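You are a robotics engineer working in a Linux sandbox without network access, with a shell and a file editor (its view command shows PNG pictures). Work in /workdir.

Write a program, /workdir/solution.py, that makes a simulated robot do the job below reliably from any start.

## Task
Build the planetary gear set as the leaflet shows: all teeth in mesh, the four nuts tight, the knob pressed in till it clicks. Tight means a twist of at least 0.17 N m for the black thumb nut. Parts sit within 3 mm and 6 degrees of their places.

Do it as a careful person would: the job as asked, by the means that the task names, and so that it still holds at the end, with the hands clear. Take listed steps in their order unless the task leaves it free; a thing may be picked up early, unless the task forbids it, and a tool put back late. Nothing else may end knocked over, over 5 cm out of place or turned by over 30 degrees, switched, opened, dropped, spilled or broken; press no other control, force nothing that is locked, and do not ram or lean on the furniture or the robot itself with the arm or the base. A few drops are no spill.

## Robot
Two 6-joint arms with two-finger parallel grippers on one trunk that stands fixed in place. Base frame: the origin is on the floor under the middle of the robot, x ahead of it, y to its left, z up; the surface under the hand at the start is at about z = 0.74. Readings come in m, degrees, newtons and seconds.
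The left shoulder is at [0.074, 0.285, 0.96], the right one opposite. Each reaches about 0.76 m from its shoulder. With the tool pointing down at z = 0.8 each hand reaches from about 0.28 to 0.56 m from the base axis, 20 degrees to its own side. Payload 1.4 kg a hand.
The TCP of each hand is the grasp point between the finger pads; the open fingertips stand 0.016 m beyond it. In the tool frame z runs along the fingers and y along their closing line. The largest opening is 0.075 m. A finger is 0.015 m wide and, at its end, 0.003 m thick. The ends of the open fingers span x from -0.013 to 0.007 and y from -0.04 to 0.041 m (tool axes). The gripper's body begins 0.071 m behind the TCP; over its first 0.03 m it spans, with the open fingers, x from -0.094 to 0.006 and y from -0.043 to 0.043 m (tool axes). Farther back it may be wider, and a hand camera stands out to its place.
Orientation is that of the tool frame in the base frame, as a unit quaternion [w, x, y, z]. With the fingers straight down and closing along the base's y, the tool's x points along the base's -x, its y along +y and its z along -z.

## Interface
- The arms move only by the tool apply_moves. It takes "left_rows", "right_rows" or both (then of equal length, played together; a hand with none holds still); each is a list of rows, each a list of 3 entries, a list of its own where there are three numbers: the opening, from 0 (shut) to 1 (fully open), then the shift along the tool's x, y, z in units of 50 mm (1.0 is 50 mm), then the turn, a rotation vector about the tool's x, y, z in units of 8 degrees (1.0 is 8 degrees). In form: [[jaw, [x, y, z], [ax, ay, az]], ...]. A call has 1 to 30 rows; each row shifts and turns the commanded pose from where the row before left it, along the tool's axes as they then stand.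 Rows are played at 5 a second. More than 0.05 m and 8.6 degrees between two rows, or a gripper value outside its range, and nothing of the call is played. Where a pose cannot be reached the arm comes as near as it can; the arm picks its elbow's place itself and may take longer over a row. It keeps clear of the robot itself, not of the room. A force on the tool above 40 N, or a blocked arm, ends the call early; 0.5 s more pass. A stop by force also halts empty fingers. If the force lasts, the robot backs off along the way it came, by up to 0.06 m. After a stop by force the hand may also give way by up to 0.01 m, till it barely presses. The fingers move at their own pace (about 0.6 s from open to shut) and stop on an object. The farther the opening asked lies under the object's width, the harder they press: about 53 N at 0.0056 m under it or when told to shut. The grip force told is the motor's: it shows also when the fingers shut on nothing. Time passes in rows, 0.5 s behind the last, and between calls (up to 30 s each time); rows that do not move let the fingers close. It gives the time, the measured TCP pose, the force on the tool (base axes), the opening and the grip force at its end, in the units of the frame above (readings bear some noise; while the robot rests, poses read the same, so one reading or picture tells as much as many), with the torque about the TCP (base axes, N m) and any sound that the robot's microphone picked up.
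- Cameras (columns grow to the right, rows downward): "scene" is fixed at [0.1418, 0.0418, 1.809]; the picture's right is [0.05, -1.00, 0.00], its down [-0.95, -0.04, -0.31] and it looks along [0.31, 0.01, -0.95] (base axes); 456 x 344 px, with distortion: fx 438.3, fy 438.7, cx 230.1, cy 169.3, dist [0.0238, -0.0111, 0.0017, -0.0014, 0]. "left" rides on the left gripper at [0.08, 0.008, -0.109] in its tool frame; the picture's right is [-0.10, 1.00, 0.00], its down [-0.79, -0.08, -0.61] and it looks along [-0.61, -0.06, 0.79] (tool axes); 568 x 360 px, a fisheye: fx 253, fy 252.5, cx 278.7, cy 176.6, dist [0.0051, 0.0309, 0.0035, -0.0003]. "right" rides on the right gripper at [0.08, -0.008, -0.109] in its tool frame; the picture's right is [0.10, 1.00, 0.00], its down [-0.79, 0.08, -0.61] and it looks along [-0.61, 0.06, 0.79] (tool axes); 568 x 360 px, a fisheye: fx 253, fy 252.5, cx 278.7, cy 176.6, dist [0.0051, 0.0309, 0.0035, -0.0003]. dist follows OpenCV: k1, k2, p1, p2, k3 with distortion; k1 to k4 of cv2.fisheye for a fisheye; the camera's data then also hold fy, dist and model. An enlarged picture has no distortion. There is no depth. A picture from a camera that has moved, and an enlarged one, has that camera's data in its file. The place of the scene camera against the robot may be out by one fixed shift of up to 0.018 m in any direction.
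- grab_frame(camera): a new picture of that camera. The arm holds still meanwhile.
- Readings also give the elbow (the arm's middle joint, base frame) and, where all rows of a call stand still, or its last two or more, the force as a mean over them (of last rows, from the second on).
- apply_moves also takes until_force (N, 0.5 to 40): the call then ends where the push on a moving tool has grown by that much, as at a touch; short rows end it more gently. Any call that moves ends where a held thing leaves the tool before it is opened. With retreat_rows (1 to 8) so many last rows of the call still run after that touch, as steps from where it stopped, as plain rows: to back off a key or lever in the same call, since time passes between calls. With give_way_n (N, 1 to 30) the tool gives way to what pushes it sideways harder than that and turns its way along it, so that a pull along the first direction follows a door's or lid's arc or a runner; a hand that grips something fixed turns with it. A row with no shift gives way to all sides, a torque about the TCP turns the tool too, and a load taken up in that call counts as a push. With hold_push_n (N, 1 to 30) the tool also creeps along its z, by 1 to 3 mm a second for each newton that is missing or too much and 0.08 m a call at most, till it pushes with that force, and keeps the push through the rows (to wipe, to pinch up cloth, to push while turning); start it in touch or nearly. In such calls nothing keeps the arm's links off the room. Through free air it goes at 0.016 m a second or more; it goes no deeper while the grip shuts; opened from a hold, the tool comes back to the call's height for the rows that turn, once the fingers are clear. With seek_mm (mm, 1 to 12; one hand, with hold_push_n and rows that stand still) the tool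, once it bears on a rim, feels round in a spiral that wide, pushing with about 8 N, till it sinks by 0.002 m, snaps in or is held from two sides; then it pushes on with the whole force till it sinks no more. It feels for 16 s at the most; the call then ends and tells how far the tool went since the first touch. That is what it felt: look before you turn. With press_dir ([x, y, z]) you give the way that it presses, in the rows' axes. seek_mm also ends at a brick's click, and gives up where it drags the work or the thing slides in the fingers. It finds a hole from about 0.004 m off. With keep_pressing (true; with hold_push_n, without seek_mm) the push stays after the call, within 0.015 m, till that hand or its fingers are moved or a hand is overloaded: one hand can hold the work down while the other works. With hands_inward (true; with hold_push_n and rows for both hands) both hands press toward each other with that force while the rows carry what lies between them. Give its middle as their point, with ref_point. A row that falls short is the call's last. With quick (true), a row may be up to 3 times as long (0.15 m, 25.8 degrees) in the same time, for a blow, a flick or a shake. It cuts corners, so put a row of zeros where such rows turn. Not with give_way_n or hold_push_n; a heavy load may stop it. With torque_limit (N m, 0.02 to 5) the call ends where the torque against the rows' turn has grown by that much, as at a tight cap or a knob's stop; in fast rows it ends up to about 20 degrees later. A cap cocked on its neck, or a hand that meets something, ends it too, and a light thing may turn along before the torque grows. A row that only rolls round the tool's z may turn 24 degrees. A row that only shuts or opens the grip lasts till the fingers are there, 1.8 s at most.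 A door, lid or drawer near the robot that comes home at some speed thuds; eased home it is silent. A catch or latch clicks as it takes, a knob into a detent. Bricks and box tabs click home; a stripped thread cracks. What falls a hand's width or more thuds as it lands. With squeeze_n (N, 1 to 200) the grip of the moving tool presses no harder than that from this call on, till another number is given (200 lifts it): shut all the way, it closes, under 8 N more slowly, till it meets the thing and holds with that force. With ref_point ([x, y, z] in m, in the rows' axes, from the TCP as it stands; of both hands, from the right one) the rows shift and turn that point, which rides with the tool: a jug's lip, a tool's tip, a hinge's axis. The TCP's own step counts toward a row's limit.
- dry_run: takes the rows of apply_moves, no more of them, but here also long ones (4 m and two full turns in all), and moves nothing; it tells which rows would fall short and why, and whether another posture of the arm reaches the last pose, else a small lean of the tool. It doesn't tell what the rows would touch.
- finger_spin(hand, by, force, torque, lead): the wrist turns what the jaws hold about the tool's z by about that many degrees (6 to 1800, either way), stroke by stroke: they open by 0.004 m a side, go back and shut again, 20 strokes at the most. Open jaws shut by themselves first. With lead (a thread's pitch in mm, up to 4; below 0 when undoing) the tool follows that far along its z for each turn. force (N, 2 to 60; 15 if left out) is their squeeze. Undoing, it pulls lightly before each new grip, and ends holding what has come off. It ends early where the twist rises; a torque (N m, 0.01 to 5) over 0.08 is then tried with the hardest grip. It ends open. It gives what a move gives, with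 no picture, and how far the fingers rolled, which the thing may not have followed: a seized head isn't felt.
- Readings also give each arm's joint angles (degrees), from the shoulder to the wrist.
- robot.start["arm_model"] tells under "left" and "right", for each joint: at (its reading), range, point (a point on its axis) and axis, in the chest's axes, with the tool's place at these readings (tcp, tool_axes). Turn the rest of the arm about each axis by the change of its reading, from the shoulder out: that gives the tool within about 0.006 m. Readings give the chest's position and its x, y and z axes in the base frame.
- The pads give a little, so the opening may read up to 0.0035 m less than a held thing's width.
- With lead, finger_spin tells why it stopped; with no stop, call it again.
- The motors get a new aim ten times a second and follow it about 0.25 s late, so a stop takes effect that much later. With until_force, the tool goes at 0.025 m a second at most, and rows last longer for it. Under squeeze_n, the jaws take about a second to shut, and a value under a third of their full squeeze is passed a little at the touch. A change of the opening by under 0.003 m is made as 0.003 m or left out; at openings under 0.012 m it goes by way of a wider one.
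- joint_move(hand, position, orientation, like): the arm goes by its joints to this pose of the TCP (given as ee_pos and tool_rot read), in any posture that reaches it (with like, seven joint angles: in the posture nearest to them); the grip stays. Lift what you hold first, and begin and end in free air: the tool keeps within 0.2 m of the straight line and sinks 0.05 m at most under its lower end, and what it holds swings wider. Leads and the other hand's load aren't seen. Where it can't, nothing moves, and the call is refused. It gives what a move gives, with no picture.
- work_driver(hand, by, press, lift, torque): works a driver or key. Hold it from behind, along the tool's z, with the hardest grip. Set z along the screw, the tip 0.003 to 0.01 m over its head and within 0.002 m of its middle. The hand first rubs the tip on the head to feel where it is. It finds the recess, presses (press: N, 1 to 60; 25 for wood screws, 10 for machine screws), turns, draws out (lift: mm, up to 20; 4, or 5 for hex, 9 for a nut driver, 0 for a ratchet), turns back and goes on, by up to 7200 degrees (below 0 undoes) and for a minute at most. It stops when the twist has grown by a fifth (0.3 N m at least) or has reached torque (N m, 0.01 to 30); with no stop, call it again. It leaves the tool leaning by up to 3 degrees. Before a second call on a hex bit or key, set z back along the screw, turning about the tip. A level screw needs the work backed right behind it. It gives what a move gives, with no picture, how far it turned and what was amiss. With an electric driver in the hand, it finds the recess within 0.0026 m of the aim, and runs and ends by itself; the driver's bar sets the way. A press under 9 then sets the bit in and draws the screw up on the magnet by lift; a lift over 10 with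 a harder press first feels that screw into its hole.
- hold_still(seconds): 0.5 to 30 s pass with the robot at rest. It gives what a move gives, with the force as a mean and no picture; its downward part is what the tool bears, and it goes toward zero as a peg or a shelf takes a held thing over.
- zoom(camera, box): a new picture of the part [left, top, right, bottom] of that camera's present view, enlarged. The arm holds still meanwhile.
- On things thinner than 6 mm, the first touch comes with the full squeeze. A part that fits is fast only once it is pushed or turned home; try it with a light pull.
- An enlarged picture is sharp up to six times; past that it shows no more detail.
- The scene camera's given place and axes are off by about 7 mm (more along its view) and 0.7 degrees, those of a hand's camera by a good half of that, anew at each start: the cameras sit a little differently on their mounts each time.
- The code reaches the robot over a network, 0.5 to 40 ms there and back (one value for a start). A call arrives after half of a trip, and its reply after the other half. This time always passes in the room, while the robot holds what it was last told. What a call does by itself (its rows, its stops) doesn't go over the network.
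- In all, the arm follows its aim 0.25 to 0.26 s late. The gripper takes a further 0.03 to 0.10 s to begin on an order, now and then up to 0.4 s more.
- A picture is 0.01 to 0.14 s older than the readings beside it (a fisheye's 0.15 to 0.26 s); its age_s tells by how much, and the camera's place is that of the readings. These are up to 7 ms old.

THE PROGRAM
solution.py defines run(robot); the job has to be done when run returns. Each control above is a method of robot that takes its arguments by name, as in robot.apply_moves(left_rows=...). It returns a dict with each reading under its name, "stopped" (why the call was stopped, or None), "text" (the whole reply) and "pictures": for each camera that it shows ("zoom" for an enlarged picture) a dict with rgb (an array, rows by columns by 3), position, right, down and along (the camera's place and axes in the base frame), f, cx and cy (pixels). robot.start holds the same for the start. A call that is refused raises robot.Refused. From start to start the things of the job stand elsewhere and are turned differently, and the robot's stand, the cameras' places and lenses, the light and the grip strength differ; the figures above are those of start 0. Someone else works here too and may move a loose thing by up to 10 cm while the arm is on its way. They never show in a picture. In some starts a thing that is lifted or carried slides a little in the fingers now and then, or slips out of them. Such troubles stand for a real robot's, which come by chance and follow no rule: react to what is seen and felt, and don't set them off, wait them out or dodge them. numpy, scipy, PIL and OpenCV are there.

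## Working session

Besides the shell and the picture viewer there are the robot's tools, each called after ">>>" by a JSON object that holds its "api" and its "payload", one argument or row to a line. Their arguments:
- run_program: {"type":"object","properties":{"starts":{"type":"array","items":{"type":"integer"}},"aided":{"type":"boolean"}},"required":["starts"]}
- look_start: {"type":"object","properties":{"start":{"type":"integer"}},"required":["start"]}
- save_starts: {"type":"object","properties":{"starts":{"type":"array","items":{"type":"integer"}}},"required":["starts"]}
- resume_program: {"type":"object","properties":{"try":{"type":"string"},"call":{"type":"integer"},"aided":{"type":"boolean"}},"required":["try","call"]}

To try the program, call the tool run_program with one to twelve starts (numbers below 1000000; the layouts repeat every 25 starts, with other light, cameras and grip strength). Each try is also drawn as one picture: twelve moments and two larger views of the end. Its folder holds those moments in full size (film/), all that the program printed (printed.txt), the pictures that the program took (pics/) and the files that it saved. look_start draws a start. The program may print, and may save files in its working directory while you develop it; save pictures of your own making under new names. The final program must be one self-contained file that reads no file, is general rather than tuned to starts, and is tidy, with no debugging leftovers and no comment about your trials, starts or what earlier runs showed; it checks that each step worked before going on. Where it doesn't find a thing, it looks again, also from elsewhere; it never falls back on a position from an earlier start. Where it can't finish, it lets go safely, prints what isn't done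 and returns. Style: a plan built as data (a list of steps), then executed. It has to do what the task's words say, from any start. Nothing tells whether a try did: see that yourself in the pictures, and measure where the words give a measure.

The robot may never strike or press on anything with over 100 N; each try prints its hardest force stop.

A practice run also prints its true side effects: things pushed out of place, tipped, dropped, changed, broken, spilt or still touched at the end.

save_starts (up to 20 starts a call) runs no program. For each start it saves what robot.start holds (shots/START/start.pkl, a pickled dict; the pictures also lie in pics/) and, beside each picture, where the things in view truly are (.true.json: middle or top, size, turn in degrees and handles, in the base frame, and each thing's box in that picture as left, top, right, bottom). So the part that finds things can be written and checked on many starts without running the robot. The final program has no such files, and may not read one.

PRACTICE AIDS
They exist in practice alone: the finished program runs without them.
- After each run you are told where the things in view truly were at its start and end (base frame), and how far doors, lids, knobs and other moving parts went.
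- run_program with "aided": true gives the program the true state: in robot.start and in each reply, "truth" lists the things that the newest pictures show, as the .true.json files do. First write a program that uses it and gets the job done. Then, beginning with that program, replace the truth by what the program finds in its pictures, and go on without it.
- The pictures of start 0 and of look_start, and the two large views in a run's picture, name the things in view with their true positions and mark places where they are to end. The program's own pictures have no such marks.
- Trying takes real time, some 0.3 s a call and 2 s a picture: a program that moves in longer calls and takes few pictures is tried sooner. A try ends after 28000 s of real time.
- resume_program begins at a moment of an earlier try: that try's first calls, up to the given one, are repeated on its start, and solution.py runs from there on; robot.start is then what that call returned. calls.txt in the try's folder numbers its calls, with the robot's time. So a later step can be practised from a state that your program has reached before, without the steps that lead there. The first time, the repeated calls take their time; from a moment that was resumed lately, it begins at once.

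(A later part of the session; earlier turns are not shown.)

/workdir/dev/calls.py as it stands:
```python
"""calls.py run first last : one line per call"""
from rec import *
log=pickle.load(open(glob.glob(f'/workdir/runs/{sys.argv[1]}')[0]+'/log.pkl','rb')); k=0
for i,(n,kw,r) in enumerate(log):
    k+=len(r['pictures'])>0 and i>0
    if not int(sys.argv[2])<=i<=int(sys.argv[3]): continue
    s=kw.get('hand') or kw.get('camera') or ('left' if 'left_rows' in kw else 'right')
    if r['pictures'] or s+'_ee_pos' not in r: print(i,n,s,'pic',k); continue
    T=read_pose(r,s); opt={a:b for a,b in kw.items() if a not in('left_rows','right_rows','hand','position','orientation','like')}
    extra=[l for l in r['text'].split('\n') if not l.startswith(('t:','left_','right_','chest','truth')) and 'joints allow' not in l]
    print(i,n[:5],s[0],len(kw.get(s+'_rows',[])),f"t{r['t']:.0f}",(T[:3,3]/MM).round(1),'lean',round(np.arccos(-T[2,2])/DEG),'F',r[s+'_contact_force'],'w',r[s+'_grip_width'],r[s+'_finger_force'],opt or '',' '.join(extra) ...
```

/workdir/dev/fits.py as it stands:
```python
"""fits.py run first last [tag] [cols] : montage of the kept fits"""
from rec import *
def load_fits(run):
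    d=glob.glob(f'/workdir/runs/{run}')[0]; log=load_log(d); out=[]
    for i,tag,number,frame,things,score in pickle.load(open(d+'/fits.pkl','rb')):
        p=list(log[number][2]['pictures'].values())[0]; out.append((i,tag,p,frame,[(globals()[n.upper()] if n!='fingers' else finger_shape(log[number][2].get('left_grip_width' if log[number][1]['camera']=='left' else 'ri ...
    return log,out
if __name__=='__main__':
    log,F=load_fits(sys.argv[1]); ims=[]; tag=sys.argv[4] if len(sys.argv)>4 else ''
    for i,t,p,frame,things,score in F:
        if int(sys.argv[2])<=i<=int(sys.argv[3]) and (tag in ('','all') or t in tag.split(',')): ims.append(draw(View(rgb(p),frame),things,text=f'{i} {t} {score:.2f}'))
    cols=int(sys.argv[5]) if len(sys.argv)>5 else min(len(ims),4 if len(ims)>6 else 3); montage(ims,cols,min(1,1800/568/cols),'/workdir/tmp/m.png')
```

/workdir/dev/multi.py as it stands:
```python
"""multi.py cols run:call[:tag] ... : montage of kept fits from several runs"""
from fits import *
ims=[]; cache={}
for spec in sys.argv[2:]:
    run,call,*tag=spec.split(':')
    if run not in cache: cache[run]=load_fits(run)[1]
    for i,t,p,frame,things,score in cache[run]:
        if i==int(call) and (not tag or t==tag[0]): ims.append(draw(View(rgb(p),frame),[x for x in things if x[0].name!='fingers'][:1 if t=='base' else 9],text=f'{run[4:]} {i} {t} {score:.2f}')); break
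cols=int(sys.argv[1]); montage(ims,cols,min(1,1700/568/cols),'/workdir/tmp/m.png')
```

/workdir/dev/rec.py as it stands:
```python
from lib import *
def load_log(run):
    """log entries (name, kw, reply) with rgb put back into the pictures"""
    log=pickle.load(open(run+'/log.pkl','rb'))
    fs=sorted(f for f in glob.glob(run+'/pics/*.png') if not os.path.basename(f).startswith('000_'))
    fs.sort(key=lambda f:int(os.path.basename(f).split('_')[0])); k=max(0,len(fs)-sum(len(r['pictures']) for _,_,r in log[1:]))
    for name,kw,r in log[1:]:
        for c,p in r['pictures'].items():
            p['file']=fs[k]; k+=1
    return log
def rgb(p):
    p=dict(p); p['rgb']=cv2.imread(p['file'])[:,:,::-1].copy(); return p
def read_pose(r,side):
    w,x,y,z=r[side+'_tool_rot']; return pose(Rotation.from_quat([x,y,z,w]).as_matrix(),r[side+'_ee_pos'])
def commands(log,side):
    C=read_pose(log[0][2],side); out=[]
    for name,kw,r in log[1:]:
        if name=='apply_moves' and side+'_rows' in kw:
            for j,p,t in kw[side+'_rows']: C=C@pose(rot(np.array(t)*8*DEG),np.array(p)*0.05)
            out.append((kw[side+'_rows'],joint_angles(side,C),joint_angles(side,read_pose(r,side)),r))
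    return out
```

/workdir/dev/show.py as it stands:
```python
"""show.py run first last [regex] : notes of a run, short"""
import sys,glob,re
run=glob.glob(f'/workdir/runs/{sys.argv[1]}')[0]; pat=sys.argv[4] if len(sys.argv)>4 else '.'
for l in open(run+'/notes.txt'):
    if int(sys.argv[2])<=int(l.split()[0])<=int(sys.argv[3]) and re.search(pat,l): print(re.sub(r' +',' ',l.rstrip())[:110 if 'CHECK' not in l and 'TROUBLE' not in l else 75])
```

View /workdir/tmp/m.png

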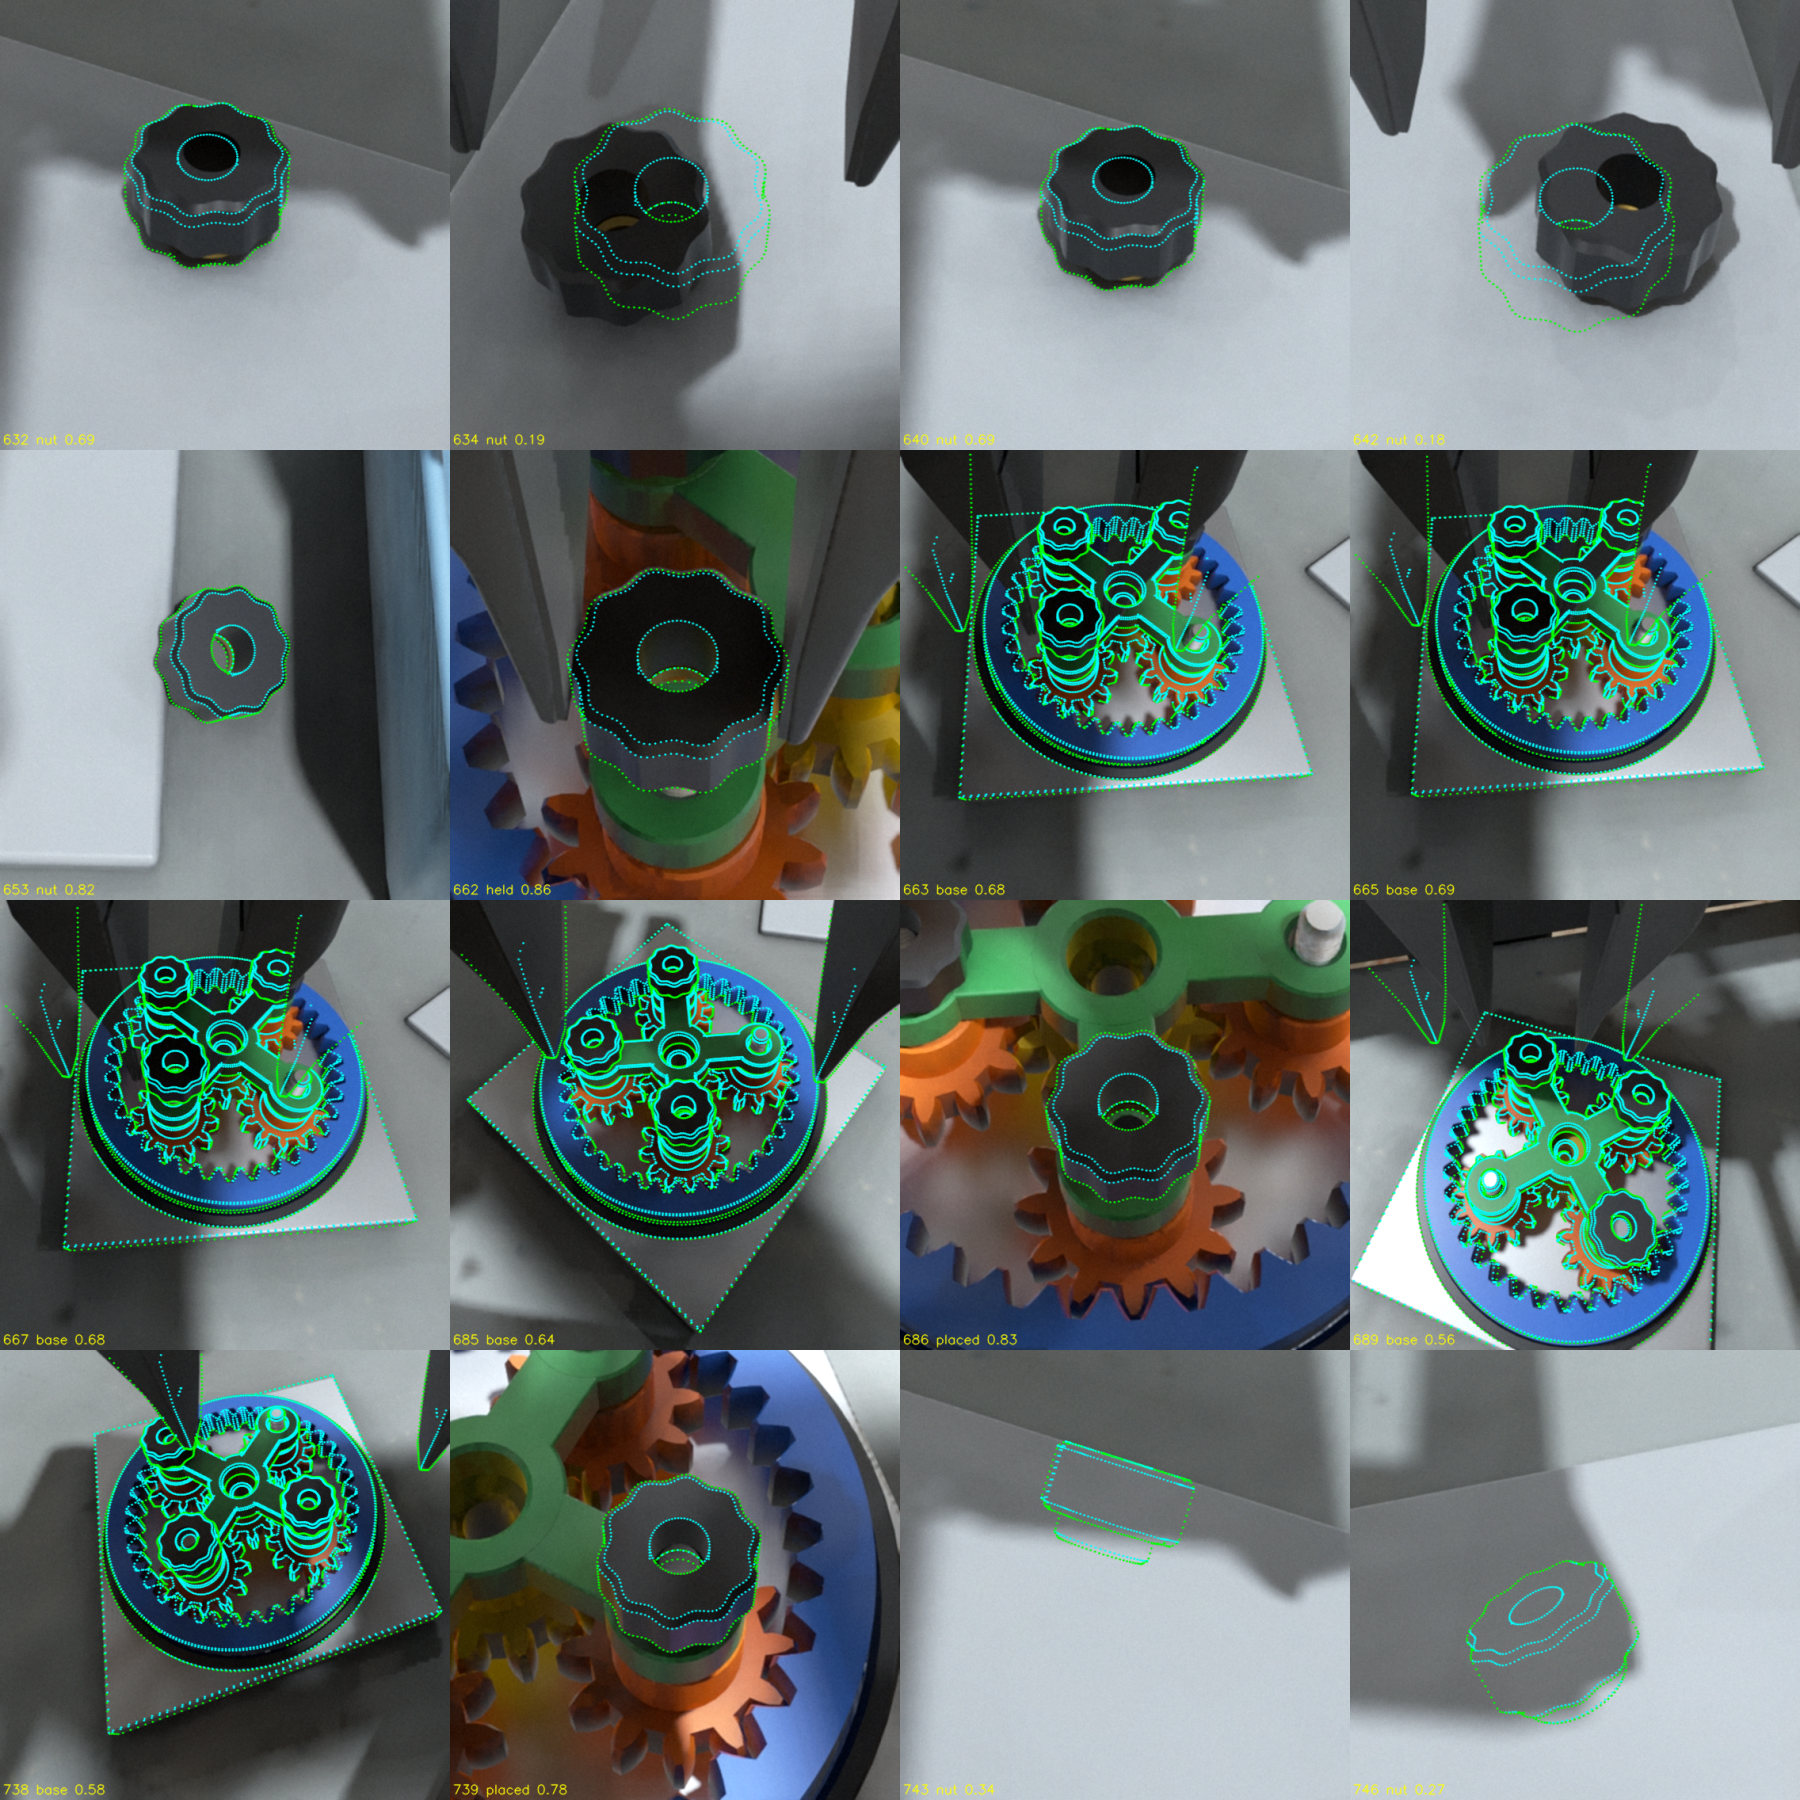

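```bash
cd /workdir; sed -n 60,272p src/40_arm.py | cut -c1-190
```

```text
    """One arm, driven in true poses: it allows for its joints' offsets and for their friction."""

    def __init__(self, robot, side):
        self.robot, self.side, self.sign = robot, side, 1 if side == "left" else -1
        self.offsets, self.sag, self.trim, self.trend, self.lag, self.slack = np.zeros((6, 6))
        self.held, self.gains, self.in_step, self.rows, self.heard = None, np.ones(3), True, 0, ""
        self.take(robot.start)
        self.opening = self.width
        self.command = self.aim = self.angles
        self.lens = robot.grab_frame(camera=side)["pictures"][side]
        self.given_mount = inverse(links(side, self.angles)[0]) @ camera_pose(self.lens)
        self.mount = self.finger_mount = self.given_mount

    def take(self, reply):
        """Notes a reply's readings; the rounded pose and joint angles together are finer than either."""
        w, x, y, z = reply[f"{self.side}_tool_rot"]
        read = pose(Rotation.from_quat([x, y, z, w]).as_matrix(), reply[f"{self.side}_ee_pos"])
        angles = (np.array(reply[f"{self.side}_joint angles"])[[0, 1, 3, 4, 5, 6]] - [0, 0, 0, 0, 90, 0]) * DEG
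        angles *= [-self.sign, 1, 1, 1, -self.sign, -self.sign]
        tool = links(self.side, angles)[0]
        weights = np.repeat([1 / (0.06 * MM), 1 / (0.06 * DEG)], 3) * 0.03 * DEG
        rates = weights[:, None] * joint_rates(self.side, angles, tool[:3, 3])
        self.motors = angles + np.linalg.solve(rates.T @ rates + np.eye(6), rates.T @ (weights * difference(read, tool)))
        self.width, self.reply = reply[f"{self.side}_grip_width"], reply
        self.force, self.twist = np.array(reply[f"{self.side}_contact_force"]), reply[f"{self.side}_torque"][2]
        self.heard += " ".join(line for line in reply.get("text", "").lower().splitlines() if line.startswith("heard"))
        return reply

    @property
    def angles(self):
        return self.motors - self.slack

    def tool_at(self, angles):
        return links(self.side, angles + self.offsets)[0]

    @property
    def tool(self):
        return self.tool_at(self.angles)

    @property
    def goal(self):
        return self.tool_at(self.aim)

    def solve(self, tool):
        """The joint readings for a pose, or for the nearest one that is within reach."""
        return np.clip(joint_angles(self.side, tool) - self.offsets, JOINT_LOW, JOINT_HIGH)

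    def strain(self, tool):
        """How awkward a pose is for the arm; infinite where it is out of reach."""
        angles = self.solve(tool)
        leeway = min(np.minimum(angles - JOINT_LOW, JOINT_HIGH - angles).min() / (14 * DEG),
                     (carry(tool, BODY_CORNERS)[:, 0].min() - TRUNK_FRONT) / 0.03)
        if leeway <= 0:
            return np.inf
        return max(0, 1 - leeway) ** 2 + 0.5 * angles[4] ** 2 + 0.2 * angles[5] ** 2

    def play(self, commands, rest=0, **options):
        """Sends commanded joint angles as rows."""
        jaw = float(np.clip(self.opening / FULL_OPENING, 0, 1))
        rows, here, way = [], links(self.side, self.command)[0], np.zeros(6)
        slack, motors = self.slack, self.motors
        for command in commands:
            lag, way = self.lag + command - self.command, way + np.abs(command - self.command)
            self.lag = np.clip(lag, -FRICTION, FRICTION)
            self.slack = np.clip(self.slack + lag - self.lag, -BACKLASH, BACKLASH)
            there = links(self.side, command)[0]
            step = inverse(here) @ there
            turn = rotvec(step[:3, :3])
            count = int(max(norm(step[:3, 3]) / 0.048, norm(turn) / (8.3 * DEG)) / (3 if options.get("quick") else 1)) + 1
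            rows += [[jaw, (rot(turn * k / count).T @ step[:3, 3] / count / 0.05).tolist(), (turn / count / (8 * DEG)).tolist()]
                     for k in range(count)]
            here, self.command = there, command
        rows += [[jaw, [0, 0, 0], [0, 0, 0]]] * rest
        self.rows += len(rows)
        for first in range(0, len(rows), 30):
            reply = self.take(self.robot.apply_moves(**{f"{self.side}_rows": rows[first:first + 30]}, **options))
            if reply["stopped"] or "out of reach" in reply["text"]:
                self.rebase()
                return False
        self.slack = np.where(way < 1.2 * DEG, np.clip(slack + self.motors - motors, -BACKLASH, BACKLASH), self.slack)
        return True

    def rebase(self):
        """After a stop, goes on from where the arm is."""
        self.aim, self.command, self.in_step = self.angles, self.angles + self.sag, False
        self.trend, self.trim = np.zeros((2, 6))

    def get_in_step(self):
        """In free air, tells the robot the commanded pose outright, since the rows add up with small errors."""
        self.aim = np.clip(self.aim, JOINT_LOW, JOINT_HIGH)
        command = self.aim + self.sag + DEAD_BAND * self.trend
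        tool = links(self.side, command)[0]
        with suppress(self.robot.Refused):
            self.take(self.robot.joint_move(hand=self.side, position=tool[:3, 3].tolist(), like=list(self.reply[f"{self.side}_joint angles"]),
                                            orientation=np.roll(Rotation.from_matrix(tool[:3, :3]).as_quat(), 1).tolist()))
            self.command, self.trim, self.in_step, self.rows = command, np.zeros(6), True, 0

    def learn_sag(self):
        """At rest in free air, what the joints lag beyond their friction is put down to sag."""
        lag = self.command - self.angles - self.sag - self.trim
        beyond = lag - np.clip(lag, -1.2 * DEAD_BAND, 1.2 * DEAD_BAND)
        self.sag = np.clip(self.sag + 0.3 * beyond + 0.2 * (np.abs(self.trend) > 0.99) * (lag - DEAD_BAND * self.trend), -MOST_SAG, MOST_SAG)

    def relax(self):
        """Takes the command back to where the arm is, so that it presses on nothing."""
        self.aim, self.trend = self.angles, np.zeros(6)
        return self.play([self.lead(self.aim)])

    def lead(self, angles, push=(0, 0, 0)):
        """The command that brings the joints to these angles against their friction, with a push at the fingertips."""
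        self.trend = np.clip(self.trend + (angles - self.aim) / (0.15 * DEG), -1, 1)
        self.aim = angles
        load = np.array(push) @ joint_rates(self.side, angles + self.offsets, carry(self.goal, UP * 0.02))[:3]
        return angles + self.sag + self.trim + DEAD_BAND * self.trend + load / STIFFNESS

    def line(self, target, pace, push=(0, 0, 0)):
        start = self.goal
        turn = norm(rotvec(start[:3, :3].T @ target[:3, :3]))
        count = int(max(norm(target[:3, 3] - start[:3, 3]), turn * 0.27) / pace) + 1
        return [self.lead(self.solve(blend(start, target, (k + 1) / count)), push) for k in range(count)]

    def glide(self, *targets, pace=0.03, push=(0, 0, 0), rest=0, **options):
        """Moves in straight lines, by pace metres a row."""
        return self.play([command for target in targets for command in self.line(target, pace, push)], rest, **options)

    def settle(self, target, point, tolerance, tries=3):
        """Brings a point of the tool to where the target pose has it, and returns by how much it is off.

        The arm comes slowly from a little above, so that each joint is dragged the same way and lags alike every time."""
        end = self.solve(target)
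        run = end - self.solve(shifted(target, UP * 7 * MM))
        run = np.where(RUN_UP_WAYS == 0, np.sign(run), RUN_UP_WAYS) * np.maximum(np.abs(run), 0.6 * DEG)
        for attempt in range(tries + 1):
            miss = norm(difference(target, self.tool, point) * [1, 1, 0.5, 0.04, 0.04, 0.03])
            note("   settle", gap6(difference(target, self.tool, point)))  #dev
            if miss < tolerance * (1 + 0.2 * attempt) or attempt == tries:
                self.trim, self.aim = np.clip(self.trim + self.aim - end, -MOST_SAG, MOST_SAG), end
                return miss
            if attempt:
                self.trim = np.clip(self.trim + 0.55 * (end - self.angles), -MOST_SAG, MOST_SAG)
            back = np.linspace(self.aim, end - run, int(norm(self.goal[:3, 3] - self.tool_at(end - run)[:3, 3]) / (3 * MM)) + 3)
            if not self.play([self.lead(angles) for angles in (*back[1:], *(end - run * np.linspace(1, 0, 16)[:, None] ** 1.3))], rest=1):
                return np.inf

    def set_opening(self, opening, rest=1, **options):
        self.opening = opening
        return self.play([], rest, **options)

    def view(self, picture):
        angles = joint_angles(self.side, camera_pose(picture) @ inverse(self.given_mount)) - self.slack
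        return View(picture, self.tool_at(angles) @ self.mount, self.gains, angles)

    def glance(self):
        return self.view(self.robot.grab_frame(camera=self.side)["pictures"][self.side])

    def zoom(self, points, margin=1.2):
        """An enlarged picture of the place where these points are, or None if that is out of view."""
        view, bounds = View(self.lens, self.tool @ self.mount), np.array(self.lens["rgb"].shape[1::-1])
        pixels = view.project(points)
        if not view.covers(pixels).any():
            return None
        low, high = np.clip([pixels.min(0), pixels.max(0)], 0, bounds)
        half = np.clip((high - low).max() * margin / 2, 40, bounds.min() / 2)
        middle = np.clip((low + high) / 2, half, bounds - half)
        box = np.r_[middle - half, middle + half].round().astype(int).tolist()
        return self.view(self.robot.zoom(camera=self.side, box=box)["pictures"]["zoom"])

    def has_lost(self):
        """Whether the fingers have closed farther than the held part allows."""
        return self.width < (self.held.hold.width - 4.5) * MM

    def fingers(self):
        return finger_shape(round(self.width, 4)), self.tool

    def in_view(self):
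        """What the hand itself puts before its camera."""
        return [self.fingers()] + ([(self.held.shape, self.tool @ self.held.frame)] if self.held else [])

    def find_fingers(self, view):
        """Corrects the camera's place on the hand from a picture of the open fingers."""
        tool = view.frame @ inverse(self.mount)
        fits = [fit_shape([view], finger_shape(round(self.width, 4)), shifted(tool, view.frame[:3, 2] * depth), (), (9, 6, 4, 2, 1, 0.6),
                          10 * MM, 0.4 * DEG) for depth in (-14 * MM, 0, 14 * MM)]
        best = max(fits, key=Fit.merit)
        if best.score > 0.5:
            self.mount = self.finger_mount = inverse(best.frame) @ view.frame
        return best.score > 0.5


def calibrate(arms, sightings):
    """Finds the joints' offsets and the cameras' mounts that make all sightings of the level base agree.

    A sighting is (arm, joint angles, the base in the camera's frame, the number of the place where it stood).
    """
    spread = np.r_[np.array([1, 1, 1.2, 1.5, 2.5, 4]) * DEG, [0.5 * MM] * 3, [0.4 * DEG] * 3]
    noise = np.array([0.5 * MM, 0.6 * MM, 0.6 * MM, 0.15 * DEG, 0.15 * DEG, 0.2 * DEG])
    places = {place: arm.tool_at(angles) @ arm.mount @ seen for arm, angles, seen, place in sightings}

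    def misses(values):
        for arm, own in zip(arms, values[:12 * len(arms)].reshape(-1, 12) * spread):
            arm.offsets, arm.mount = own[:6], shifted(turned(arm.finger_mount, rot(own[9:]), UP * 16 * MM), own[6:9])
        level = {place: pose(rz(spin(frame) + turn * DEG), np.r_[frame[:2, 3] + np.array([x, y]) * MM, TABLE])
                 for (place, frame), (x, y, turn) in zip(places.items(), values[12 * len(arms):].reshape(-1, 3))}
        gaps = [difference(arm.tool_at(angles) @ arm.mount @ seen, level[place]) for arm, angles, seen, place in sightings]
        gaps = np.array(gaps)
        gaps[:, 5] = wrap(gaps[:, 5], BASE.period)
        return np.r_[(gaps / noise).ravel(), values[:12 * len(arms)]]

    start = np.r_[np.ravel([np.r_[arm.offsets / spread[:6], np.zeros(6)] for arm in arms]), np.zeros(3 * len(places))]
    rough = least_squares(misses, start, loss="soft_l1", f_scale=3, max_nfev=8).x
    return misses(least_squares(misses, rough, loss="cauchy", f_scale=2, max_nfev=12).x)[:6 * len(sightings)].reshape(-1, 6) * noise
```

```bash
cd /workdir; for s in 26 35 41; do echo == $s; n=$(grep -n "STEP 15" runs/033_start$s/notes.txt | head -1 | cut -d: -f1); tail -n +$n runs/033_start$s/notes.txt | grep -v "settle\|base\|held tight" | cut -c1-150 | head -24; done; grep -c "left the fingers" runs/03[23]*/notes.txt | grep -v ":0"
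```

```text
== 26
859 STEP 15 knob
864   seen knob 0.85 tilt 73.54 [333.2 388.1 751.8] moved [0.4 0.3 0.3]
864  grasp knob left fit lean 43.54 in part 30.00 roll 0.00 open 49.50
866   again knob 0.88 [-1.5 -1.4 1.4 0.2 0.2 0.5]
870   grip [-1.3 -1.3 -0.9 0.1 0.3 -0.3] width 31.50
875   held 0.66 [-0.9 0.3 0.0 0.4 1.2 2.5]
876  miss [1.3 -2.4 -3.6 -1.8 -0.2 0.0] 
880  miss [-0.1 1.8 -0.8 0.5 -0.0 -0.0] 
883  miss [-0.8 0.3 0.2 -0.0 -0.1 -0.0] 
884   sink 45.50 turn 0 at 41.87 [2.2 -0.8 -0.3 -0.1 0.1] [0.2 0.4 1.5]
885   sink 35 turn 0 at 41.38 [2.6 -1.3 -0.4 -0.2 0.1] [-2.5 3.2 12.4]
886   sink 35 turn 0 at 41.76 [2.1 -1.1 -0.4 -0.1 0.1] [0.4 -1.2 0.7]
887   sink 35 turn -5 at 41.77 [1.9 -0.6 -0.2 -0.5 -4.9] [0.1 -0.1 0.6]
888   sink 35 turn 5 at 41.63 [2.0 -1.1 -0.5 -0.1 4.9] [-0.7 0.2 2.6]
889   sink 35 turn -5 at 41.61 [1.3 -0.5 -0.4 -0.7 -4.6] [0.6 -0.7 3.7]
890   sink 35 turn 5 at 41.50 [1.6 -0.6 -0.9 -0.5 4.5] [-0.7 0.0 3.5]
896  placed 0.10 [-0.3 -0.3 -8.3 -0.8 0.8 13.2]
900  placed 0.05 [0.1 0.1 -3.5 0.0 -0.2 -3.6]
903  placed 0.05 [-0.2 -0.4 22.7 -1.1 0.3 17.5]
906  placed 0.07 [-0.6 -0.8 5.8 -1.3 0.9 -2.9]
906 TROUBLE the knob is not in its place ri(0,0,z14) su(0,0,z14) br(1,0,z40) bu(1,-0,z14) pl(1,0,z14) bu(0,-0,z14,t1) pl(0,-0,z14) bu(0,0,z14) pl(0,0,
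912  placed 0.05 [-0.2 -0.1 4.2 -0.3 0.5 2.3]
915  placed 0.04 [0.1 -0.6 22.1 -1.5 -0.4 7.8]
918  placed 0.07 [-0.3 -0.7 5.5 -1.2 0.5 8.2]
== 35
870 STEP 15 knob
876   seen knob 0.86 tilt 72.37 [423.8 349.2 751.2] moved [-0.1 0.3 -0.1]
876  grasp knob left fit lean 34.87 in part 37.50 roll 0.00 open 49.50
878   again knob 0.67 [-0.5 0.1 -0.3 -0.3 0.7 0.3]
880   grip [0.7 0.3 -0.0 -0.1 0.2 0.1] width 31.80
883 TROUBLE the knob has left the fingers ri(0,-1,z14) su(0,-1,z14) br(1,-1,z40) bu(1,-0,z14) pl(-0,-1,z14) bu(-0,-1,z14) pl(1,-1,z14) bu(0,0,z14) pl(
893  placed 0.07 [0.7 -0.3 -0.8 -0.8 -1.6 11.2]
896  placed 0.05 [-0.1 -0.5 16.2 -0.9 -0.1 18.6]
899  placed 0.07 [0.4 1.0 5.9 1.5 -1.2 16.5]
899 STEP 15 knob
902   seen knob 0.17 tilt 127.19 [395.9 325.6 770.4] moved [-26.7 -16.1 -0.8]
905   seen knob 0.15 tilt 76.29 [397.4 341.4 755.6] moved [-25.2 -0.3 -15.6]
908   seen knob 0.77 tilt 179.35 [381.3 328.7 766.9] moved [0.7 0.6 -6.3]
911   seen knob 0.82 tilt 179.29 [381.0 329.2 766.8] moved [-0.3 0.6 -0.1]
911 TROUBLE the knob cannot be got at ri(0,-1,z14) su(0,-1,z14) br(1,-1,z40) bu(1,-0,z14) pl(-0,-1,z14) bu(-0,-1,z14) pl(1,-1,z14) bu(0,0,z14) pl(-1,-
914 STEP 15 knob
916   seen knob 0.81 tilt 179.26 [381.2 329.7 767.0] moved [0.2 0.4 0.2]
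916 TROUBLE the knob cannot be got at ri(0,-1,z14) su(0,-1,z14) br(1,-1,z40) bu(1,-0,z14) pl(-0,-1,z14) bu(-0,-1,z14) pl(1,-1,z14) bu(0,0,z14) pl(-1,-
919 STEP 15 knob
921   seen knob 0.82 tilt 179.29 [380.9 328.8 766.8] moved [-0.3 -0.8 -0.2]
921 TROUBLE the knob cannot be got at ri(0,-1,z14) su(0,-1,z14) br(1,-1,z40) bu(1,-0,z14) pl(-0,-1,z14) bu(-0,-1,z14) pl(1,-1,z14) bu(0,0,z14) pl(-1,-
924 STEP 15 knob
927   seen knob 0.82 tilt 179.25 [380.7 329.6 767.1] moved [-0.2 0.8 0.3]
927 TROUBLE the knob cannot be got at ri(0,-1,z14) su(0,-1,z14) br(1,-1,z40) bu(1,-0,z14) pl(-0,-1,z14) bu(-0,-1,z14) pl(1,-1,z14) bu(0,0,z14) pl(-1,-
== 41
1556 STEP 15 knob
1561   seen knob 0.74 tilt 70.81 [395.5 603.2 754.2] moved [-0.5 0.1 0.7]
1561  grasp knob left lay lean 4.19 in part 75.00 roll 0.00 open 49.50
1563   again knob 0.78 [0.2 0.5 -1.7 0.0 -1.5 -0.5]
1567   grip [-0.6 1.4 1.8 0.2 0.1 0.2] width 31.60
1572   held 0.78 [0.6 0.6 -1.7 1.0 3.3 1.9]
1574   held 0.66 [-0.0 -0.0 0.1 0.0 0.0 -0.0]
1575   put knob [292.5 400.5 743.2] tilt 70.87 lean 7.43 [-0.2 -0.2 4.0]
1581   seen knob 0.73 tilt 73.22 [310.4 381.9 752.8] moved [0.7 1.7 0.4]
1581  grasp knob left fit lean 43.22 in part 30.00 roll 0.00 open 49.50
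1583   again knob 0.85 [0.8 -1.6 1.6 -0.5 1.9 -0.1]
1590 TROUBLE the hand did not get to the knob ri(0,-1,z14) su(0,0,z14) br(0,-1,z40) bu(1,0,z14) pl(-1,-1,z14) bu(0,-1,z14) pl(-0,1,z14) bu(-0,1,z14) p
1593 STEP 15 knob
1596   seen knob 0.74 tilt 73.42 [311.0 382.4 752.7] moved [-0.2 2.1 -1.7]
1596  grasp knob left fit lean 43.42 in part 30.00 roll 0.00 open 49.50
1598   again knob 0.85 [0.1 -2.4 1.7 1.2 -0.3 0.5]
1600   grip [-2.5 -0.7 -2.0 -0.6 0.8 0.0] width 31.40
1603 TROUBLE the knob has left the fingers ri(0,-1,z14) su(0,0,z14) br(0,-1,z40) bu(1,0,z14) pl(-1,-1,z14) bu(0,-1,z14) pl(-0,1,z14) bu(-0,1,z14) pl(1
1613  placed 0.07 [-0.1 0.7 -2.8 1.7 0.0 10.1]
1616  placed 0.04 [-0.3 0.3 2.0 0.6 0.8 2.9]
1619  placed 0.06 [0.4 -0.2 19.3 -0.5 -0.8 16.3]
1619 STEP 15 knob
1622   seen knob 0.10 tilt 103.52 [319.3 268.8 766.2] moved [9.1 24.1 -5.0]
1625   seen knob 0.37 tilt 106.33 [324.5 273.1 765.1] moved [14.3 28.5 -6.1]
runs/033_start35/notes.txt:1
runs/033_start41/notes.txt:3
```

```bash
cd /workdir; grep -n "KNOB\b" -A12 src/20_shapes.py | head -50 | cut -c1-200; grep -n "^SUN\|^BRIDGE\|^NUT\|^PLANET\|^BUSHING\|^RING" -A4 src/20_shapes.py | cut -c1-200 | head -50; grep -n "MOST_TILT\|SPOT_RADII" src/*.py | head -4 | cut -c1-220;  python dev/calls.py 033_start35 878 884 | cut -c1-120; python dev/calls.py 033_start41 1598 1604 | cut -c1-120; python dev/show.py 033_start41 0 1560 'TROUBLE|grip |STEP.*nut' | cut -c1-90 | tail -32
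```

```text
230:KNOB = Shape("knob", "red", [Piece("red", fluted(41.3, 56.4, 17, 0.95, 14, 1.6), count=84),
231-                             Piece("red", post(0, 10, 3.8, 1.3) + post(10, 41.3, 6.9, 1))], 2 * np.pi / 14)
232-
233-
225:PLANET, SUN = gear_shape("planet", "orange", 6.5), gear_shape("sun", "yellow", 4.3)
226-STUD = Shape("stud", "steel", [Piece("steel", post(0, STUD_TOP, 4, 0, 1))])
227:BUSHING = Shape("bushing", "brass", [Piece("brass", post(0, 26, 6.17, 0.35, 0.35), post(0, 26, 4.3, -0.35, -0.35), 40)])
228:NUT = Shape("nut", "slate", [Piece("slate", fluted(4, 15, 12, 1.07, 10, 1.05), post(4, 15, 4.3), 60),
229-                             Piece("brass", post(0, 4, 8, 0.7), post(0, 4, 4.3, -0.7))], 36 * DEG)
230-KNOB = Shape("knob", "red", [Piece("red", fluted(41.3, 56.4, 17, 0.95, 14, 1.6), count=84),
231-                             Piece("red", post(0, 10, 3.8, 1.3) + post(10, 41.3, 6.9, 1))], 2 * np.pi / 14)
232-
src/30_vision.py:7:MOST_TILT = {RING: 30 * DEG, BRIDGE: 30 * DEG, BUSHING: 90 * DEG, PLANET: np.pi, SUN: np.pi, NUT: np.pi, KNOB: np.pi}
src/30_vision.py:8:SPOT_RADII = {RING: (55, 64, 75), BRIDGE: (0, 24, 54), PLANET: (0, 16, 30), SUN: (0, 16, 30), KNOB: (0, 14, 55),
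src/30_vision.py:276:    for frame in search_shape(view, shape, near, floor, 0 if upright else MOST_TILT[shape]):
src/30_vision.py:344:        inner, outer, around = np.array(SPOT_RADII[shape]) * MM
878 zoom left pic 192
879 apply l 14 t1734 [404.2 340.7 767.8] lean 36 F [0.3, -0.5, 0.1] w 0.05 0.1  
880 apply l 1 t1735 [403.8 340.7 767.6] lean 35 F [-0.3, 0.0, 1.3] w 0.0318 57.0  
881 apply l 4 t1736 [405.5 339.8 794.9] lean 35 F [-0.5, 0.9, -1.1] w 0.0318 57.2  
882 joint l 0 t1737 [405.3 339.7 794.7] lean 35 F [0.6, 0.3, -0.5] w 0.0318 57.0  
883 apply l 24 t1738 [403.4 332.3 822. ] lean 34 F [0.0, -0.5, -0.1] w 0.0 29.3  stopped in row 4 (left hand): the held 
884 apply l 1 t1739 [403.2 332.8 821.7] lean 34 F [-0.2, -0.1, 0.5] w 0.0 29.3  
1598 zoom left pic 346
1599 apply l 14 t3583 [334.  348.4 767.6] lean 42 F [-2.3, 0.7, 2.4] w 0.0496 0.1  
1600 apply l 1 t3584 [336.  349.3 768. ] lean 43 F [-0.4, -0.1, 3.5] w 0.0314 56.4  
1601 apply l 4 t3586 [334.2 349.6 789.6] lean 43 F [-0.2, -0.4, -0.9] w 0.0314 57.0  
1602 joint l 0 t3586 [334.1 349.5 789.7] lean 43 F [1.0, 0.6, -0.6] w 0.0314 57.0  
1603 apply l 23 t3589 [318.3 217.  841.8] lean 14 F [1.3, -0.7, 0.1] w 0.0 43.3  stopped in row 9 (left hand): the held 
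1604 apply l 1 t3589 [318.1 217.4 841.5] lean 14 F [-0.1, -0.1, 0.0] w 0.0 44.7  
445 grip [-0.1 0.3 -0.5 -0.3 0.1 -0.1] width 20.60
468 grip [-1.1 0.4 0.3 0.2 0.1 0.1] width 20.60
483 STEP 11 nut
493 grip [1.0 -0.3 0.6 0.1 -0.0 0.2] width 22.40
496 TROUBLE the nut has left the fingers ri(1,0,z14) su(1,-1,z14) br(0,0,z4
514 STEP 11 nut
531 grip [0.4 0.9 -0.1 0.0 0.0 -0.1] width 22.30
601 STEP 12 nut
610 grip [0.3 0.7 2.3 -0.0 0.0 0.0] width 22.30
683 STEP 13 nut
691 grip [0.4 1.2 1.0 -0.1 -0.2 0.1] width 21.80
759 STEP 14 nut
827 grip [0.5 0.2 0.0 0.2 -0.0 -0.4] width 22.00
904 TROUBLE the nut does not go in ri(1,0,z14) su(0,0,z14) br(0,-1,z40) bu(
927 STEP 14 nut
936 grip [1.6 0.4 1.3 0.1 -0.3 -0.2] width 22.40
1017 TROUBLE the nut does not go in ri(1,0,z14) su(0,0,z14) br(0,-1,z40) bu
1040 STEP 14 nut
1049 grip [0.2 0.6 0.2 0.2 0.1 0.2] width 22.00
1127 TROUBLE the nut does not go in ri(1,0,z14) su(0,0,z14) br(0,-1,z40) bu
1150 STEP 14 nut
1159 grip [0.2 0.7 0.1 0.2 0.2 -0.1] width 22.00
1239 TROUBLE the nut does not go in ri(1,0,z14) su(0,0,z14) br(0,-1,z40) bu
1262 STEP 14 nut
1271 grip [1.2 0.6 0.1 0.3 -0.1 0.1] width 22.00
1348 TROUBLE the nut does not go in ri(1,0,z14) su(0,0,z14) br(0,-1,z40) bu
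1371 STEP 14 nut
1380 grip [0.5 0.1 0.7 0.2 0.0 0.2] width 22.00
1458 TROUBLE the nut does not go in ri(1,0,z14) su(0,0,z14) br(0,0,z40) bu(
1461 TROUBLE the nut has left the fingers ri(1,0,z14) su(0,0,z14) br(0,0,z4
1479 STEP 14 nut
1494 grip [0.9 0.6 0.8 -0.1 -0.3 -0.1] width 22.30
```

```bash
cd /workdir; python dev/multi.py 4 033_start26:866 033_start26:875:held 033_start26:883:base 033_start26:896:placed 033_start26:900:placed 033_start26:903:placed 033_start35:878 033_start41:1598
```

```text
(no output)
```

View /workdir/tmp/m.png

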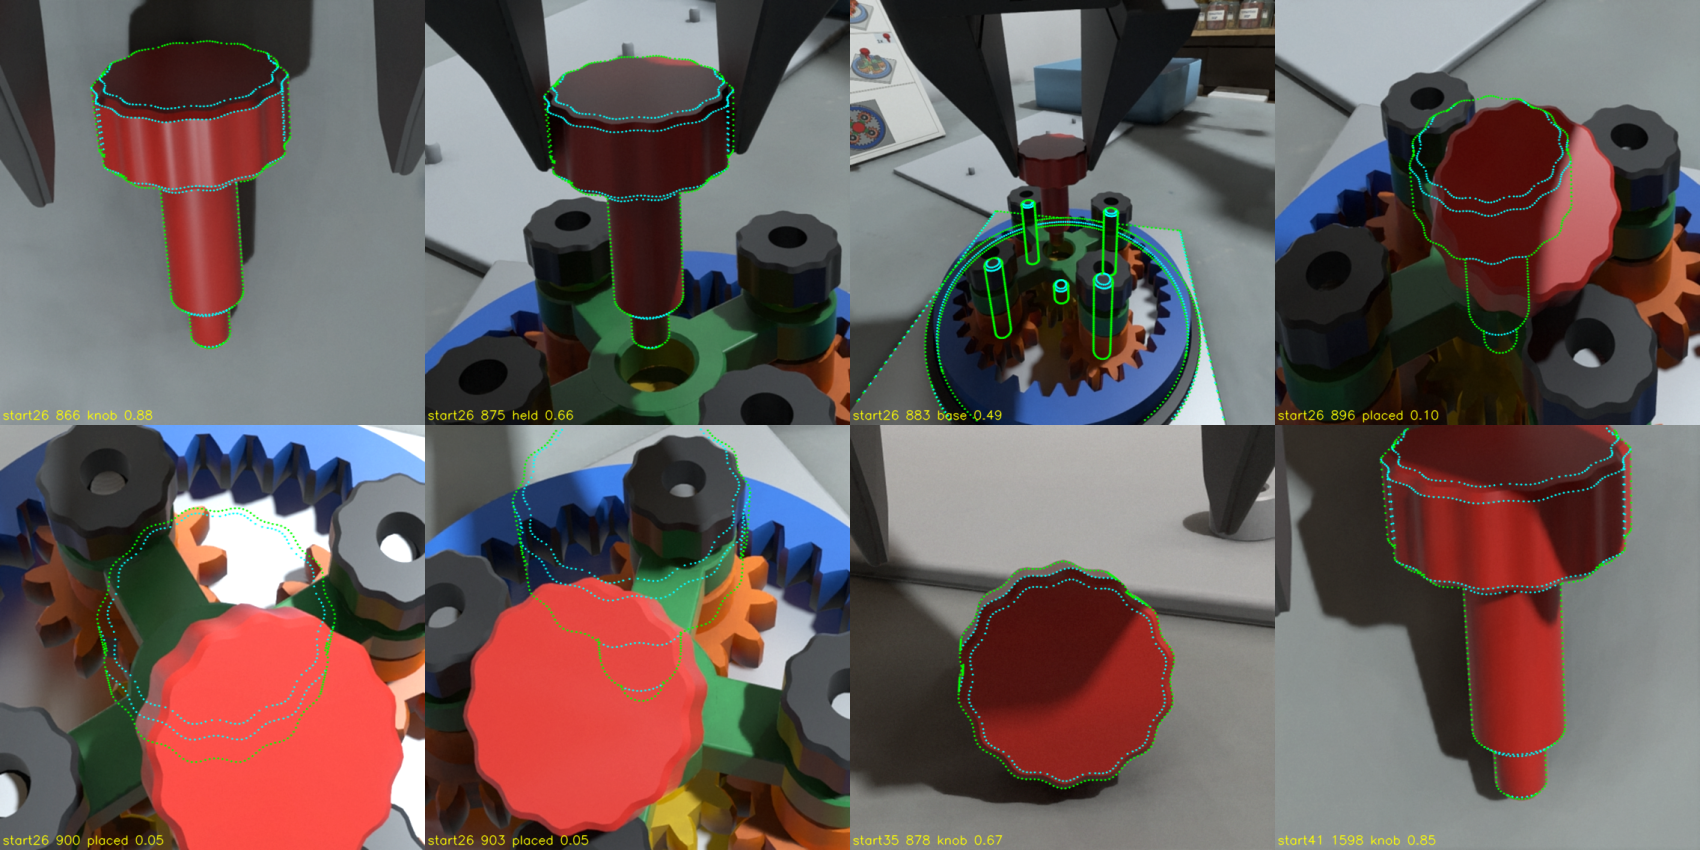

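```bash
cd /workdir; python dev/show.py 033_start41 815 905 'seen|grasp|held|miss|turned|pulled|TROUBLE|grip' | cut -c1-170 | head -44;  python dev/show.py 033_start41 1455 1530 'seen|grasp|held|miss|turned|pulled|TROUBLE|grip|put' | cut -c1-170 | head -24; python dev/show.py 033_start41 904 940 'put|seen|grasp' | cut -c1-150
```

```text
815 seen nut 0.35 tilt 87.08 [495.4 -290.6 752.0] moved [1.7 -1.0 -0.5]
819 seen nut 0.36 tilt 99.07 [487.4 -286.8 761.0] moved [-6.3 2.9 8.5]
822 seen nut 0.79 tilt 0.57 [430.6 -97.6 748.5] moved [5.5 17.1 -4.0]
823 seen nut 0.80 tilt 0.57 [430.7 -97.6 748.4] moved [0.0 0.0 -0.1]
823 grasp nut right fit lean 0.00 in part 0.00 roll 0.00 open 39.50
827 grip [0.5 0.2 0.0 0.2 -0.0 -0.4] width 22.00
831 held tight 0.60 free 0.58 [0.0 -0.0 -0.0 0.1 0.1 0.0]
831 held 0.60 [-2.0 0.3 -1.0 0.0 0.0 0.0]
832 miss [-0.7 -2.1 -4.3 0.0 0.0 -0.0] TRUE [-0.1 -3.2] foot 70 tilt 180
834 miss [-0.7 0.7 0.0 -0.2 -0.4 0.0] TRUE [-1.1 -0.2] foot 66 tilt 180
835 turned on 52.69 [-0.3 -0.9 -4.8 -0.5 -0.1 -44.9] [1.2 1.7 0.1] 0.02
836 pulled 57.89 [-0.4 0.5 0.2]
839 turned on 53.10 [-0.6 -1.3 -4.4 -0.3 0.0 -44.9] [0.9 0.6 0.0] -0.01
840 pulled 56.72 [0.2 0.1 -0.6]
844 turned on 56.46 [1.9 0.4 -1.0 0.1 -0.6 -45.2] [1.7 1.3 0.6] 0.01
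845 pulled 63.99 [0.6 -0.3 0.7]
848 turned on 53.41 [1.0 -0.8 -4.1 0.0 -0.5 -45.2] [1.2 2.5 -0.7] 0.03
849 pulled 58.49 [0.2 -0.6 -0.7]
851 turned on 54.29 [-0.1 -2.3 -3.2 -0.5 -0.2 -44.9] [0.7 0.6 0.6] 0.01
852 pulled 60.84 [0.1 -0.4 -0.8]
855 turned on 55.88 [-0.5 -0.7 -1.6 -0.1 -0.3 -44.9] [0.9 1.6 0.3] -0.01
856 pulled 64.37 [-0.2 0.2 -1.2]
860 turned on 55.97 [1.0 0.1 -1.5 0.1 -0.6 -45.1] [0.8 1.0 0.0] 0.00
861 pulled 64.03 [-0.3 -0.7 -1.9]
865 turned on 55.20 [-0.2 -0.2 -2.3 -0.2 -0.6 -44.6] [0.0 1.1 -0.9] 0.05
866 pulled 64.13 [1.3 1.7 -0.7]
870 held tight 0.62 free 0.62 [0.0 -0.0 -0.0 0.0 0.0 0.0]
870 held 0.62 [0.0 0.0 -0.4 0.0 0.0 0.4]
871 miss [0.1 -0.2 -3.7 0.0 -0.2 0.0] TRUE [-0.1 -1.2] foot 69 tilt 180
872 turned on 52.87 [-0.2 -0.7 -4.6 -0.5 0.0 -44.9] [0.0 1.3 -0.5] 0.00
873 pulled 59.38 [-0.8 1.0 -0.3]
877 turned on 56.36 [1.0 0.1 -1.1 -0.0 -0.4 -45.1] [0.6 0.8 -0.2] 0.01
878 pulled 65.27 [0.0 -0.2 -1.0]
881 turned on 55.99 [0.1 -0.7 -1.5 -0.3 -0.3 -44.9] [0.7 0.0 0.0] 0.01
882 pulled 64.81 [-0.2 0.3 -0.6]
885 turned on 53.72 [1.3 -0.5 -3.8 0.1 -0.6 -44.9] [0.1 1.5 -0.8] 0.03
886 pulled 59.43 [0.6 0.8 0.3]
890 turned on 56.05 [1.2 -0.7 -1.4 -0.1 -0.4 -44.9] [1.7 0.9 0.3] 0.00
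891 pulled 65.56 [1.1 1.0 -0.1]
894 turned on 54.63 [1.0 0.8 -2.9 0.4 -0.7 -44.9] [1.3 0.7 -1.9] 0.01
895 pulled 63.32 [0.1 0.3 -0.7]
899 turned on 56.11 [1.6 0.2 -1.4 -0.1 -0.5 -44.6] [1.1 1.3 0.8] -0.01
900 pulled 64.74 [-0.4 -0.5 -0.3]
903 turned on 53.42 [-0.3 0.6 -4.1 0.0 -0.5 -44.6] [1.1 0.5 -0.7] 0.00
1457 turned on 53.16 [-0.1 -0.1 -4.3 -0.4 -0.4 -45.1] [0.7 1.5 -0.3] 0.03
1458 pulled 57.16 [0.7 1.2 0.2]
1458 TROUBLE the nut does not go in ri(1,0,z14) su(0,0,z14) br(0,0,z40) bu(
1461 TROUBLE the nut has left the fingers ri(1,0,z14) su(0,0,z14) br(0,0,z4
1483 seen nut 0.13 tilt 68.88 [349.0 -245.2 755.8] moved [18.3 -11.9 5.3]
1486 seen nut 0.27 tilt 85.73 [334.6 -245.5 754.7] moved [4.0 -12.2 4.2]
1489 seen nut 0.95 tilt 1.29 [299.4 -232.3 746.0] moved [3.2 -3.6 -6.5]
1489 grasp nut right fit lean 0.00 in part 0.00 roll 0.00 open 39.50
1494 grip [0.9 0.6 0.8 -0.1 -0.3 -0.1] width 22.30
1497 held tight 0.83 free 0.84 [0.3 0.0 -0.2 -0.0 0.7 0.0]
1497 held 0.83 [-0.8 0.4 0.5 0.0 0.3 0.1]
1498 miss [-0.6 0.2 -3.9 0.1 -0.3 -0.0] TRUE [-0.1 -1.2] foot 66 tilt 0
1499 turned on 57.46 [0.5 -0.3 -0.0 -0.0 -0.1 -44.8] [0.3 1.2 1.0] 0.02
1500 pulled 58.01 [-0.1 0.2 -6.7]
911 put nut [330.4 -231.4 740.0] tilt 0.12 lean 0.46 [0.1 -0.3 -0.2]
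931 seen nut 0.82 tilt 1.04 [330.1 -231.9 742.3] moved [-0.4 -0.5 -5.2]
931 grasp nut right fit lean 0.00 in part 0.00 roll 0.00 open 39.50
```

```bash
cd /workdir; python dev/fits.py 033_start41 820 945 nut,held 5
```

```text
(no output)
```

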